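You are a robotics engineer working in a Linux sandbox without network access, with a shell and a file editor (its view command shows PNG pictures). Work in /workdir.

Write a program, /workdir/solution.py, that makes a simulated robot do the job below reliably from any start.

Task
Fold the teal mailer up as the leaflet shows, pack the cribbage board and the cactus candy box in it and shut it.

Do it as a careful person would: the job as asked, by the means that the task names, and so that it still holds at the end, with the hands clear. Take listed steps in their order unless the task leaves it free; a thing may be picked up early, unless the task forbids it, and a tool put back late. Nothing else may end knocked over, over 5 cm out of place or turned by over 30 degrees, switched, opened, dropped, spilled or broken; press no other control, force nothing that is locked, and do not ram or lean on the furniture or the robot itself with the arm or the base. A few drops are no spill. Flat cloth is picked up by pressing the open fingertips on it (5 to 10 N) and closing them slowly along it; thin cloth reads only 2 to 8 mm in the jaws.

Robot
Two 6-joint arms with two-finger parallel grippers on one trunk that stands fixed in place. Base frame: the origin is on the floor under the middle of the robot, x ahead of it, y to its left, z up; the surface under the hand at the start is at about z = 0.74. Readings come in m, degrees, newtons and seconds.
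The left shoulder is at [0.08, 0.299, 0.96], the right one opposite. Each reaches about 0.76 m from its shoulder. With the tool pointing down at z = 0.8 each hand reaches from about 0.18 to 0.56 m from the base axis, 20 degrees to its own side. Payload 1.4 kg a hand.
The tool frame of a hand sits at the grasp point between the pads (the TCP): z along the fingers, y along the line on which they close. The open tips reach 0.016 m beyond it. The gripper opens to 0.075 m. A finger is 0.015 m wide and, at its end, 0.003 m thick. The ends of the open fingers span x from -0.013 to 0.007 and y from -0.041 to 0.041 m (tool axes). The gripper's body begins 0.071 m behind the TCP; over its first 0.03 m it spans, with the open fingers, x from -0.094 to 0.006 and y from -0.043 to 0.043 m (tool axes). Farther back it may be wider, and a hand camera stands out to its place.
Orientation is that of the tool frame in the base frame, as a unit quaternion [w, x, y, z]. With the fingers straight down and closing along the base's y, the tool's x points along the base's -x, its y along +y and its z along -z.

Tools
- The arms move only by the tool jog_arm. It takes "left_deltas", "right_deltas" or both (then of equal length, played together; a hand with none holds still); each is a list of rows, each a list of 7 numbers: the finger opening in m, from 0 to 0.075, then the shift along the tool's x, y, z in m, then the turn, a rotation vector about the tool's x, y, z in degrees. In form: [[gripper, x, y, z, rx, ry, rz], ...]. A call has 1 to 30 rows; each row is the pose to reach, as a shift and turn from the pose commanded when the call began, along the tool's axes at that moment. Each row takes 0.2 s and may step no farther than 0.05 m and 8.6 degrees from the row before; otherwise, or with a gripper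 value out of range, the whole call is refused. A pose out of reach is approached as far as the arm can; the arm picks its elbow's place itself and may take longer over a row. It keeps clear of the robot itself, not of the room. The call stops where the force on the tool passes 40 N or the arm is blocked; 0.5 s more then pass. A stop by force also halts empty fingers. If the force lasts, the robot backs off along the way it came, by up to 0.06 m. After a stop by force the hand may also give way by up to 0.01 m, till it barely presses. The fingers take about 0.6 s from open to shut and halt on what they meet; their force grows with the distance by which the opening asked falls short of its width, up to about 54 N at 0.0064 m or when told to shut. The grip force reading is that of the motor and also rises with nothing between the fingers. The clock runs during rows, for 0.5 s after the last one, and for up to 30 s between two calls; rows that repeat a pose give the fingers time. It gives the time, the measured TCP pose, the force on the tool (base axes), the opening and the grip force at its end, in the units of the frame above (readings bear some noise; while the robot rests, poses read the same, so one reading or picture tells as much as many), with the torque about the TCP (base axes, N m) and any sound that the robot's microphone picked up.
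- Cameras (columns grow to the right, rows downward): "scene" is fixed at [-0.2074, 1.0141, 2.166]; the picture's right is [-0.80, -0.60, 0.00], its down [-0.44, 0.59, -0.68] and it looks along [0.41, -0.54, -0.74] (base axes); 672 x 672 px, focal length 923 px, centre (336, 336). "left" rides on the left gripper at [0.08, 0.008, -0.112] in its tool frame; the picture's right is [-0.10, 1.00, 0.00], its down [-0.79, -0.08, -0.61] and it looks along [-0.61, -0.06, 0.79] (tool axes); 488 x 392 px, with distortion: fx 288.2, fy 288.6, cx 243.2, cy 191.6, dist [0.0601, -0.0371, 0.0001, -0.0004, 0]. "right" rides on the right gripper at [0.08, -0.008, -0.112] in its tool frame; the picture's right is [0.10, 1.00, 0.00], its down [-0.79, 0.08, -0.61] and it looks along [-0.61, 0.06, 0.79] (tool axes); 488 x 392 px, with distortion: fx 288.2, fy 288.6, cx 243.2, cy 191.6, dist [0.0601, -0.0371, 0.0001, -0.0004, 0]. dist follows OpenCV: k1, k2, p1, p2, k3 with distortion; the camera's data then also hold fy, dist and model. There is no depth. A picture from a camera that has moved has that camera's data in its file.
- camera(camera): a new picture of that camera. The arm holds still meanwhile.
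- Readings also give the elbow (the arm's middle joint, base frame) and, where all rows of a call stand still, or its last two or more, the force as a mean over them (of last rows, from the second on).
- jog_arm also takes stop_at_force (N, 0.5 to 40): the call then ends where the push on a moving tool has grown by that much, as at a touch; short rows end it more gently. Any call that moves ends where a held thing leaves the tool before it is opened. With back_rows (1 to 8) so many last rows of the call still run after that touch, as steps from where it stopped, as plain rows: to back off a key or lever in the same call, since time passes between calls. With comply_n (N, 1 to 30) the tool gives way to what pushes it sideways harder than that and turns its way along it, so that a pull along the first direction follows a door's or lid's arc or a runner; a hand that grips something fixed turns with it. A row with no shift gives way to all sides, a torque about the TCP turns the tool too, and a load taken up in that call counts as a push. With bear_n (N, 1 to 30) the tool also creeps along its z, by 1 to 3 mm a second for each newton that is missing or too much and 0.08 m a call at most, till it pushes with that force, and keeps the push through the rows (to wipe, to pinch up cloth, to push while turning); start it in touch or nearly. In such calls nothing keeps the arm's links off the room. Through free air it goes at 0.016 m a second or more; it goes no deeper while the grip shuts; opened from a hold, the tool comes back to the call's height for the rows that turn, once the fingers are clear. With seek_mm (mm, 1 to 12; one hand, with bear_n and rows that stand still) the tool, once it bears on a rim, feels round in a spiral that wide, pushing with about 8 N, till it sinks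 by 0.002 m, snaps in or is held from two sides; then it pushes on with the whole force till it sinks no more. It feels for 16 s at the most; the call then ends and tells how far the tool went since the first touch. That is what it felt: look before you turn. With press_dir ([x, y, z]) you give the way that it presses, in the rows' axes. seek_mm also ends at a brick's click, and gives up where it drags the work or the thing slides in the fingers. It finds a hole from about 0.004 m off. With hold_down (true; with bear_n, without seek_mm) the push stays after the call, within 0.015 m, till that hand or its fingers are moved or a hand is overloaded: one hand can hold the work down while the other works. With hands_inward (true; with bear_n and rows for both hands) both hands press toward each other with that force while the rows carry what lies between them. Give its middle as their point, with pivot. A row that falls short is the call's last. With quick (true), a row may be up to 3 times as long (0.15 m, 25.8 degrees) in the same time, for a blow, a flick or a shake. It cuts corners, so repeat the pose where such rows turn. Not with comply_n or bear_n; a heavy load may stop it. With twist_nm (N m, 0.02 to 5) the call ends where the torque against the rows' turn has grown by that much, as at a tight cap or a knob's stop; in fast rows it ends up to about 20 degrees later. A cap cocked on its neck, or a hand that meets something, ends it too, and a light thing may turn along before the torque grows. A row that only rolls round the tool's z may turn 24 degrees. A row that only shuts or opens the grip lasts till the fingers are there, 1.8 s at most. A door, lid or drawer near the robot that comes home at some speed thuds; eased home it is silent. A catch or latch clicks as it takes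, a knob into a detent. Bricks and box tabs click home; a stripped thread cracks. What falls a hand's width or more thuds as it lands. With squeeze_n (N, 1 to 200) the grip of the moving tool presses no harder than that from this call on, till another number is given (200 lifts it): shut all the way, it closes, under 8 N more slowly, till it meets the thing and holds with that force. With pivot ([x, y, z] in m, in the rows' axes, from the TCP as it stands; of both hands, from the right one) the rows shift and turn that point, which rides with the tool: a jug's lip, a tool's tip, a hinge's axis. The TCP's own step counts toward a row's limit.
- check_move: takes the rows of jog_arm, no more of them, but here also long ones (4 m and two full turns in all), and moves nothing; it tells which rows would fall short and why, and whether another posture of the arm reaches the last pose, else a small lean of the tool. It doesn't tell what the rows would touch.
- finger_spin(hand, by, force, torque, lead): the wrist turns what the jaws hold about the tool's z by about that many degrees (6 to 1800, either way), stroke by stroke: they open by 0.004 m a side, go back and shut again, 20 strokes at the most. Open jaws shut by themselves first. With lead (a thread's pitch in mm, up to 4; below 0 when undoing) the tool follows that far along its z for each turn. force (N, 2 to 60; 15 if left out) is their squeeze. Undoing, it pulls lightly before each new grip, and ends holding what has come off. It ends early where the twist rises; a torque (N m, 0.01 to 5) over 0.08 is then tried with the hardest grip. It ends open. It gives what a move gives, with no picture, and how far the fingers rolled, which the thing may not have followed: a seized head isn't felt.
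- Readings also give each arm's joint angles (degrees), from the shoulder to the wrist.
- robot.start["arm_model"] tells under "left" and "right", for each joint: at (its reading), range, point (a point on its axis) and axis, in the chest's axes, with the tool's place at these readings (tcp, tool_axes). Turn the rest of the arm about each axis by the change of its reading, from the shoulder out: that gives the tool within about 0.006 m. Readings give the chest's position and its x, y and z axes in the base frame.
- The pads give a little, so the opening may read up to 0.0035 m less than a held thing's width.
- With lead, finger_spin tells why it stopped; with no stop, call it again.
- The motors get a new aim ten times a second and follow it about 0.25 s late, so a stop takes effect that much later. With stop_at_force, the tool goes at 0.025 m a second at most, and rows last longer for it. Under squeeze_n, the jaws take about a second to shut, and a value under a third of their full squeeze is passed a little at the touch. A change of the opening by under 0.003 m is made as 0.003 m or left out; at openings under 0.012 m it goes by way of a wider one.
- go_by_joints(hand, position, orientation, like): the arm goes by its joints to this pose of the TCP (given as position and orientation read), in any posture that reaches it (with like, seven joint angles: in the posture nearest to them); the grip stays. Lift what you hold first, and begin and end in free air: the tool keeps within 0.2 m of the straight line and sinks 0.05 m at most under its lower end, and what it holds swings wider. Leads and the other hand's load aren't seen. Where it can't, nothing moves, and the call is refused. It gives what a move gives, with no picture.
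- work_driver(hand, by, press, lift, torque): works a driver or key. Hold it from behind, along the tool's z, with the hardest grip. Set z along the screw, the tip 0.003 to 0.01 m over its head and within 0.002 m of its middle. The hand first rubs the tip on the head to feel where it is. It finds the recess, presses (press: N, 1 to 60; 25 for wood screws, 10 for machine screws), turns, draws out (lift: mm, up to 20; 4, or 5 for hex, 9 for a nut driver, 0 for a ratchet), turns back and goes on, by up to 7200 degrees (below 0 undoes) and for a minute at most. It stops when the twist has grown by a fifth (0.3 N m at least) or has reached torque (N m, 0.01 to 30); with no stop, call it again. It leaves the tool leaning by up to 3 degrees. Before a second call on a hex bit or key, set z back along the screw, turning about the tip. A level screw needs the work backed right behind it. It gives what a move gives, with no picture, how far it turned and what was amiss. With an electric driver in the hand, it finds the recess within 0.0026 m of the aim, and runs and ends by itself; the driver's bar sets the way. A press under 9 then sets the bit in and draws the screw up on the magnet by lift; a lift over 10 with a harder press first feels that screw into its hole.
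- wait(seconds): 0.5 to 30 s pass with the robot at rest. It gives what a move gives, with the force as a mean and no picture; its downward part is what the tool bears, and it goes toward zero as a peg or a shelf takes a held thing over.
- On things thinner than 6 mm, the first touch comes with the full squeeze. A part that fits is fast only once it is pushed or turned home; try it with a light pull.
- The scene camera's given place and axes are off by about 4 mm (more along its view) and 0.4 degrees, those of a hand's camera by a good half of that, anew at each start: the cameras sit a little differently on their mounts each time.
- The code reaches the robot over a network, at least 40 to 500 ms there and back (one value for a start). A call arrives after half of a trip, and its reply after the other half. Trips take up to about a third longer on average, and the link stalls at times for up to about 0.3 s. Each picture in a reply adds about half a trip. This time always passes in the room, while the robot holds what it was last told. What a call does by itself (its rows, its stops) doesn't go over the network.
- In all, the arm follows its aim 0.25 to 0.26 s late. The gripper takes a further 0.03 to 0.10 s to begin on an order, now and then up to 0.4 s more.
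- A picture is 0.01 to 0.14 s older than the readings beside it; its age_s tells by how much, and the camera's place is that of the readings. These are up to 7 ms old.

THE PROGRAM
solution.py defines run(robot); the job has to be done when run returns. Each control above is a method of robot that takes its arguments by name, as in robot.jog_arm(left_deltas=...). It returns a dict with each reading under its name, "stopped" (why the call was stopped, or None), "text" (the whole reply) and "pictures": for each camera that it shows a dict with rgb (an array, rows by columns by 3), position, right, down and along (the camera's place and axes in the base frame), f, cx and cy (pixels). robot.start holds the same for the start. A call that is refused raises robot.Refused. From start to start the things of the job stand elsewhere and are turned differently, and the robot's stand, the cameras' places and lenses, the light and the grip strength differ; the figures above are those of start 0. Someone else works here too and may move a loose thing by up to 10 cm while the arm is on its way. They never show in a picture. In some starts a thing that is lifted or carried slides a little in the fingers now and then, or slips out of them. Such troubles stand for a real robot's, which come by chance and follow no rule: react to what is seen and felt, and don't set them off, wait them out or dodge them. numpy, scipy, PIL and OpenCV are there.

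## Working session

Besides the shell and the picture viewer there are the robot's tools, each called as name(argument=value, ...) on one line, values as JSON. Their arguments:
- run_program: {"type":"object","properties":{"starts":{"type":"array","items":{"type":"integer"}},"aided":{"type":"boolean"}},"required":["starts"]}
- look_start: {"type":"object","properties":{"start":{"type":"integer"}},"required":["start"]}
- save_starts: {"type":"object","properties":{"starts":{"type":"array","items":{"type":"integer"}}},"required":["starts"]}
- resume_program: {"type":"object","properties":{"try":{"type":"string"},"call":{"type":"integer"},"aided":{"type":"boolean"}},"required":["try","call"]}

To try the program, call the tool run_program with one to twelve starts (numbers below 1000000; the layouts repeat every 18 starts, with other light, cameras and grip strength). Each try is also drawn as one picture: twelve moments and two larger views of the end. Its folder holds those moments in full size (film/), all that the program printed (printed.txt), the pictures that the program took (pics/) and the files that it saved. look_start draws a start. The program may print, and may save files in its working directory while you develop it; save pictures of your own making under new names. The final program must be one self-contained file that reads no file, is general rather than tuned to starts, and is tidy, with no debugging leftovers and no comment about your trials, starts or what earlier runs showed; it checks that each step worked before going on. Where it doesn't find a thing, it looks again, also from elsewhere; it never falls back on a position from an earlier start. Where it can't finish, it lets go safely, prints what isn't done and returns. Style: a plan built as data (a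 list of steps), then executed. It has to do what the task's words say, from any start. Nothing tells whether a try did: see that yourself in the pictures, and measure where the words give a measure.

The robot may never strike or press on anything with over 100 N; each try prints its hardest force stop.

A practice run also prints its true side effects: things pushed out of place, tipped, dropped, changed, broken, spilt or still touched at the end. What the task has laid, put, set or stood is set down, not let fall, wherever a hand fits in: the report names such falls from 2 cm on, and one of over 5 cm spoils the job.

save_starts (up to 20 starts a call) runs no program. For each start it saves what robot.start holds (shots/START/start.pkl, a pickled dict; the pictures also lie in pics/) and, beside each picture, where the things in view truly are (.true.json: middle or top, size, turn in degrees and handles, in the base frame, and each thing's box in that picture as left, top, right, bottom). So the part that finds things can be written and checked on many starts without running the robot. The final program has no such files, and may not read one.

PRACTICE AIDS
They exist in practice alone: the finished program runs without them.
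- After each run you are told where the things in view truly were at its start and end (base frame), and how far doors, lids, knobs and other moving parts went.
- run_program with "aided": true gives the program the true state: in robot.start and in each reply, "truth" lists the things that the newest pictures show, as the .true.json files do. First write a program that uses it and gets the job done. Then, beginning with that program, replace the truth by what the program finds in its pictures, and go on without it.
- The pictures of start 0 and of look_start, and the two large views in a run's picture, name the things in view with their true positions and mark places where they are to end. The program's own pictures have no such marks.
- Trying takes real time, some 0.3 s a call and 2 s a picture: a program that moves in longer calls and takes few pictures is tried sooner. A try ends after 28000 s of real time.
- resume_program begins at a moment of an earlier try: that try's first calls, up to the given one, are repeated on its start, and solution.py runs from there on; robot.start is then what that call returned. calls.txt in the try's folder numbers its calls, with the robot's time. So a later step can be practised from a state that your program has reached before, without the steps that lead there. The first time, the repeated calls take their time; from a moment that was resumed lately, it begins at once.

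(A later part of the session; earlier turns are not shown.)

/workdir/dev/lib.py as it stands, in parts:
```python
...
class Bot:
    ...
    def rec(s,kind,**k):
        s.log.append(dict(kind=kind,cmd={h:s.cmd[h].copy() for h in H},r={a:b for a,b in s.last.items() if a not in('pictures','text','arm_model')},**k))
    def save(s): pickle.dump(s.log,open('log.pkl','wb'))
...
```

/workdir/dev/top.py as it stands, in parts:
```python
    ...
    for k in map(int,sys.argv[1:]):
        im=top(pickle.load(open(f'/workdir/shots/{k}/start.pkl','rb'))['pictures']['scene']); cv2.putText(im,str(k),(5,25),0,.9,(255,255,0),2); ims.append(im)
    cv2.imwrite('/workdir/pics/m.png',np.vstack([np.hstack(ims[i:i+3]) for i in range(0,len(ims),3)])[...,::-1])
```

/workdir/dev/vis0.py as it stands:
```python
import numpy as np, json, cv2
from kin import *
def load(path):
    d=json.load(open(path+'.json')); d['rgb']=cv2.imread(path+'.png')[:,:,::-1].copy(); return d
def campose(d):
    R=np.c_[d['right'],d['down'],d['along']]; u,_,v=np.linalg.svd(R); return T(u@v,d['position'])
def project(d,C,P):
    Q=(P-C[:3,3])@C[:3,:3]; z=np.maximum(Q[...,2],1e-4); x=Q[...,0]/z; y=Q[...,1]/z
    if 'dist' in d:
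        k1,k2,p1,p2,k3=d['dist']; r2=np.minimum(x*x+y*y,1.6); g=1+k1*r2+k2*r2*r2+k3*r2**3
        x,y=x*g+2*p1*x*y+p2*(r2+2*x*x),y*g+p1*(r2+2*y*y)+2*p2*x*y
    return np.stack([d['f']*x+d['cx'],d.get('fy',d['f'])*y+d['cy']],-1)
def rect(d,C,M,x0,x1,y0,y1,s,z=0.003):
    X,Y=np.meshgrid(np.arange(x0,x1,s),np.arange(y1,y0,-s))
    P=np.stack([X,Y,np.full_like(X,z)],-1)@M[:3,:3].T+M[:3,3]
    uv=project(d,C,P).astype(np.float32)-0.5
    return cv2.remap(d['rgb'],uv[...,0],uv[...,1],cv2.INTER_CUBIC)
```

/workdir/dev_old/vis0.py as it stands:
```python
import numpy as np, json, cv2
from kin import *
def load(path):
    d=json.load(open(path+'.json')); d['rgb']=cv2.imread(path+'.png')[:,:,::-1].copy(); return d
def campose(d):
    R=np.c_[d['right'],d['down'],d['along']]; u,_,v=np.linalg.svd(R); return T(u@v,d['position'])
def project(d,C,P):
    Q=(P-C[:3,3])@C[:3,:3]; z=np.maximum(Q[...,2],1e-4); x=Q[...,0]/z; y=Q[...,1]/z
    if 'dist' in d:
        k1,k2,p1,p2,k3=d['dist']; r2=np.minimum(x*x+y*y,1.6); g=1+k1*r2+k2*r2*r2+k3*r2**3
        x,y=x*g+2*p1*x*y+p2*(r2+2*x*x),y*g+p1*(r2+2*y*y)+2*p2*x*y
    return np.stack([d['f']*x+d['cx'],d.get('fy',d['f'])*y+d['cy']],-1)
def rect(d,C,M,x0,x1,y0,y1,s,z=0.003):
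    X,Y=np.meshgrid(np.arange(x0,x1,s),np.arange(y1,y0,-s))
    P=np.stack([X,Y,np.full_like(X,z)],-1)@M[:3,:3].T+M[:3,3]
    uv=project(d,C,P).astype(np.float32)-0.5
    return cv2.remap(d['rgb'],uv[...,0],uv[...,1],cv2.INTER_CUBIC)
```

View /workdir/pics/m.png

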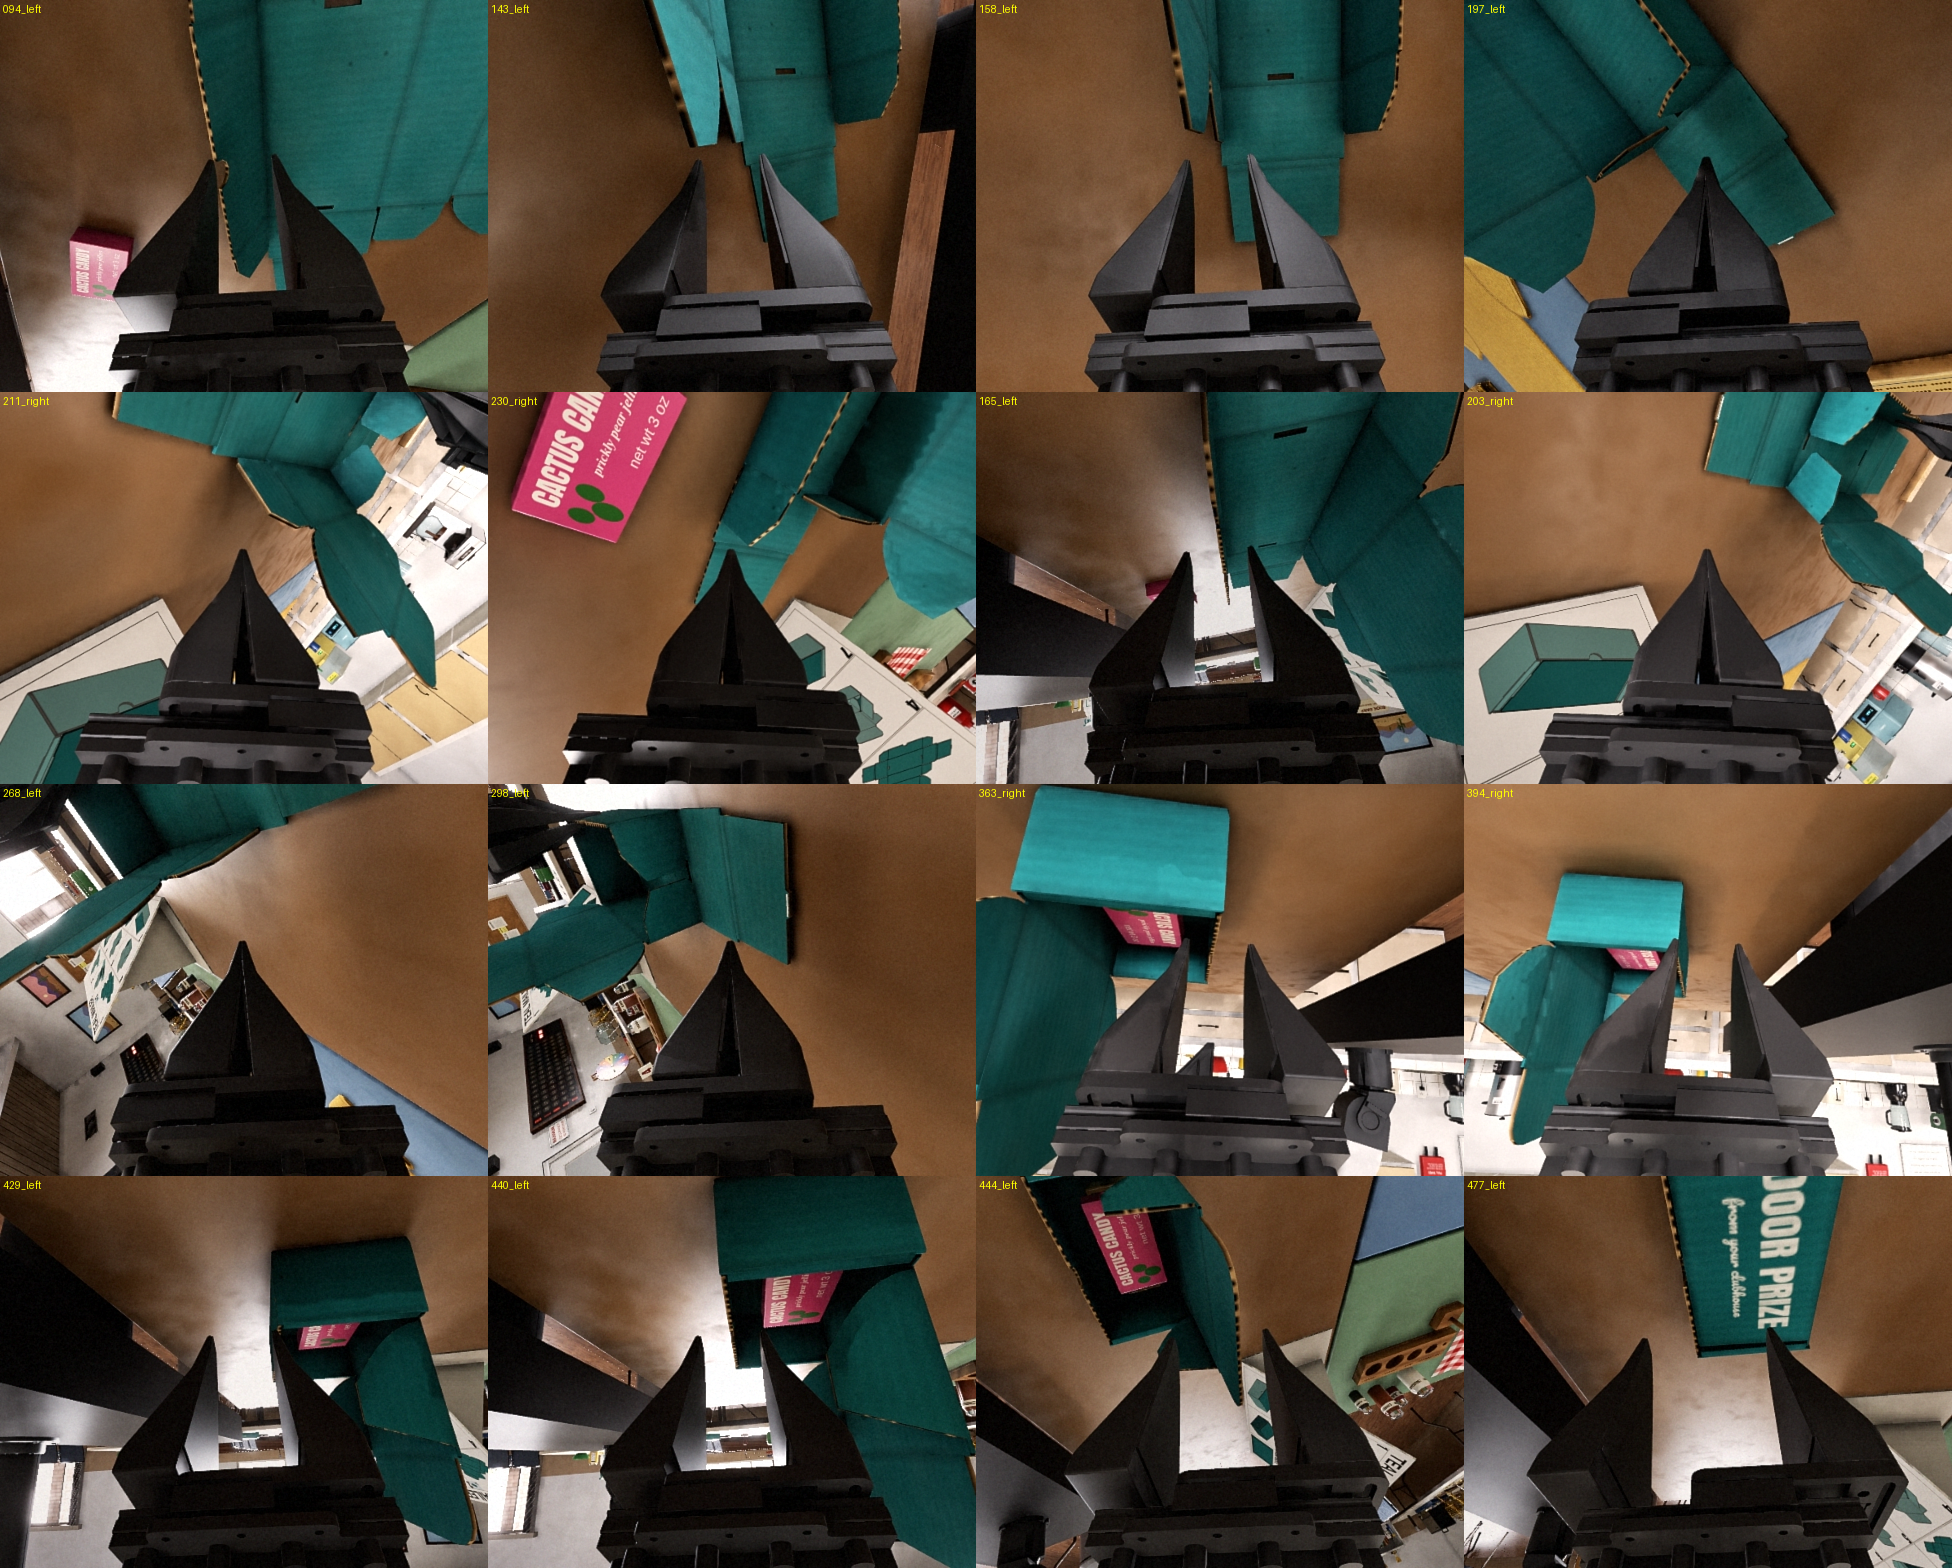

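```bash
cd /workdir && cat > dev/top2.py <<'E'
import numpy as np, cv2, pickle, sys
from vis0 import *
def top(d,z=.74,s=250):
    X,Y=np.meshgrid(np.linspace(1.05,0,int(s*1.05)),np.linspace(.8,-.8,int(s*1.6)),indexing='ij')
    uv=project(d,campose(d),np.c_[X.ravel(),Y.ravel(),np.full(X.size,z)]).reshape(*X.shape,2).astype(np.float32)
    im=cv2.remap(d['rgb'],uv[...,0],uv[...,1],cv2.INTER_LINEAR)
    for x in np.arange(.1,1,.1):
        for y in np.arange(-.7,.75,.1): cv2.circle(im,(int((.8-y)*s),int((1.05-x)*s)),2 if abs(x-.5)<.01 or abs(y)<.01 else 1,(255,0,0),-1)
    return im
ims=[]
for k in map(int,sys.argv[1:]):
    im=top(pickle.load(open(f'/workdir/shots/{k}/start.pkl','rb'))['pictures']['scene'],s=300); cv2.putText(im,str(k),(5,25),0,.9,(255,255,0),2); ims.append(im)
cv2.imwrite('/workdir/pics/m.png',np.vstack([np.hstack(ims[i:i+4]) for i in range(0,len(ims),4)])[...,::-1])
E
cd dev && python3 top2.py 0 19 20 3 22 23 24 7 26 9 28 29 30 13 32 33 34 35 18 2
```

```text
(no output)
```

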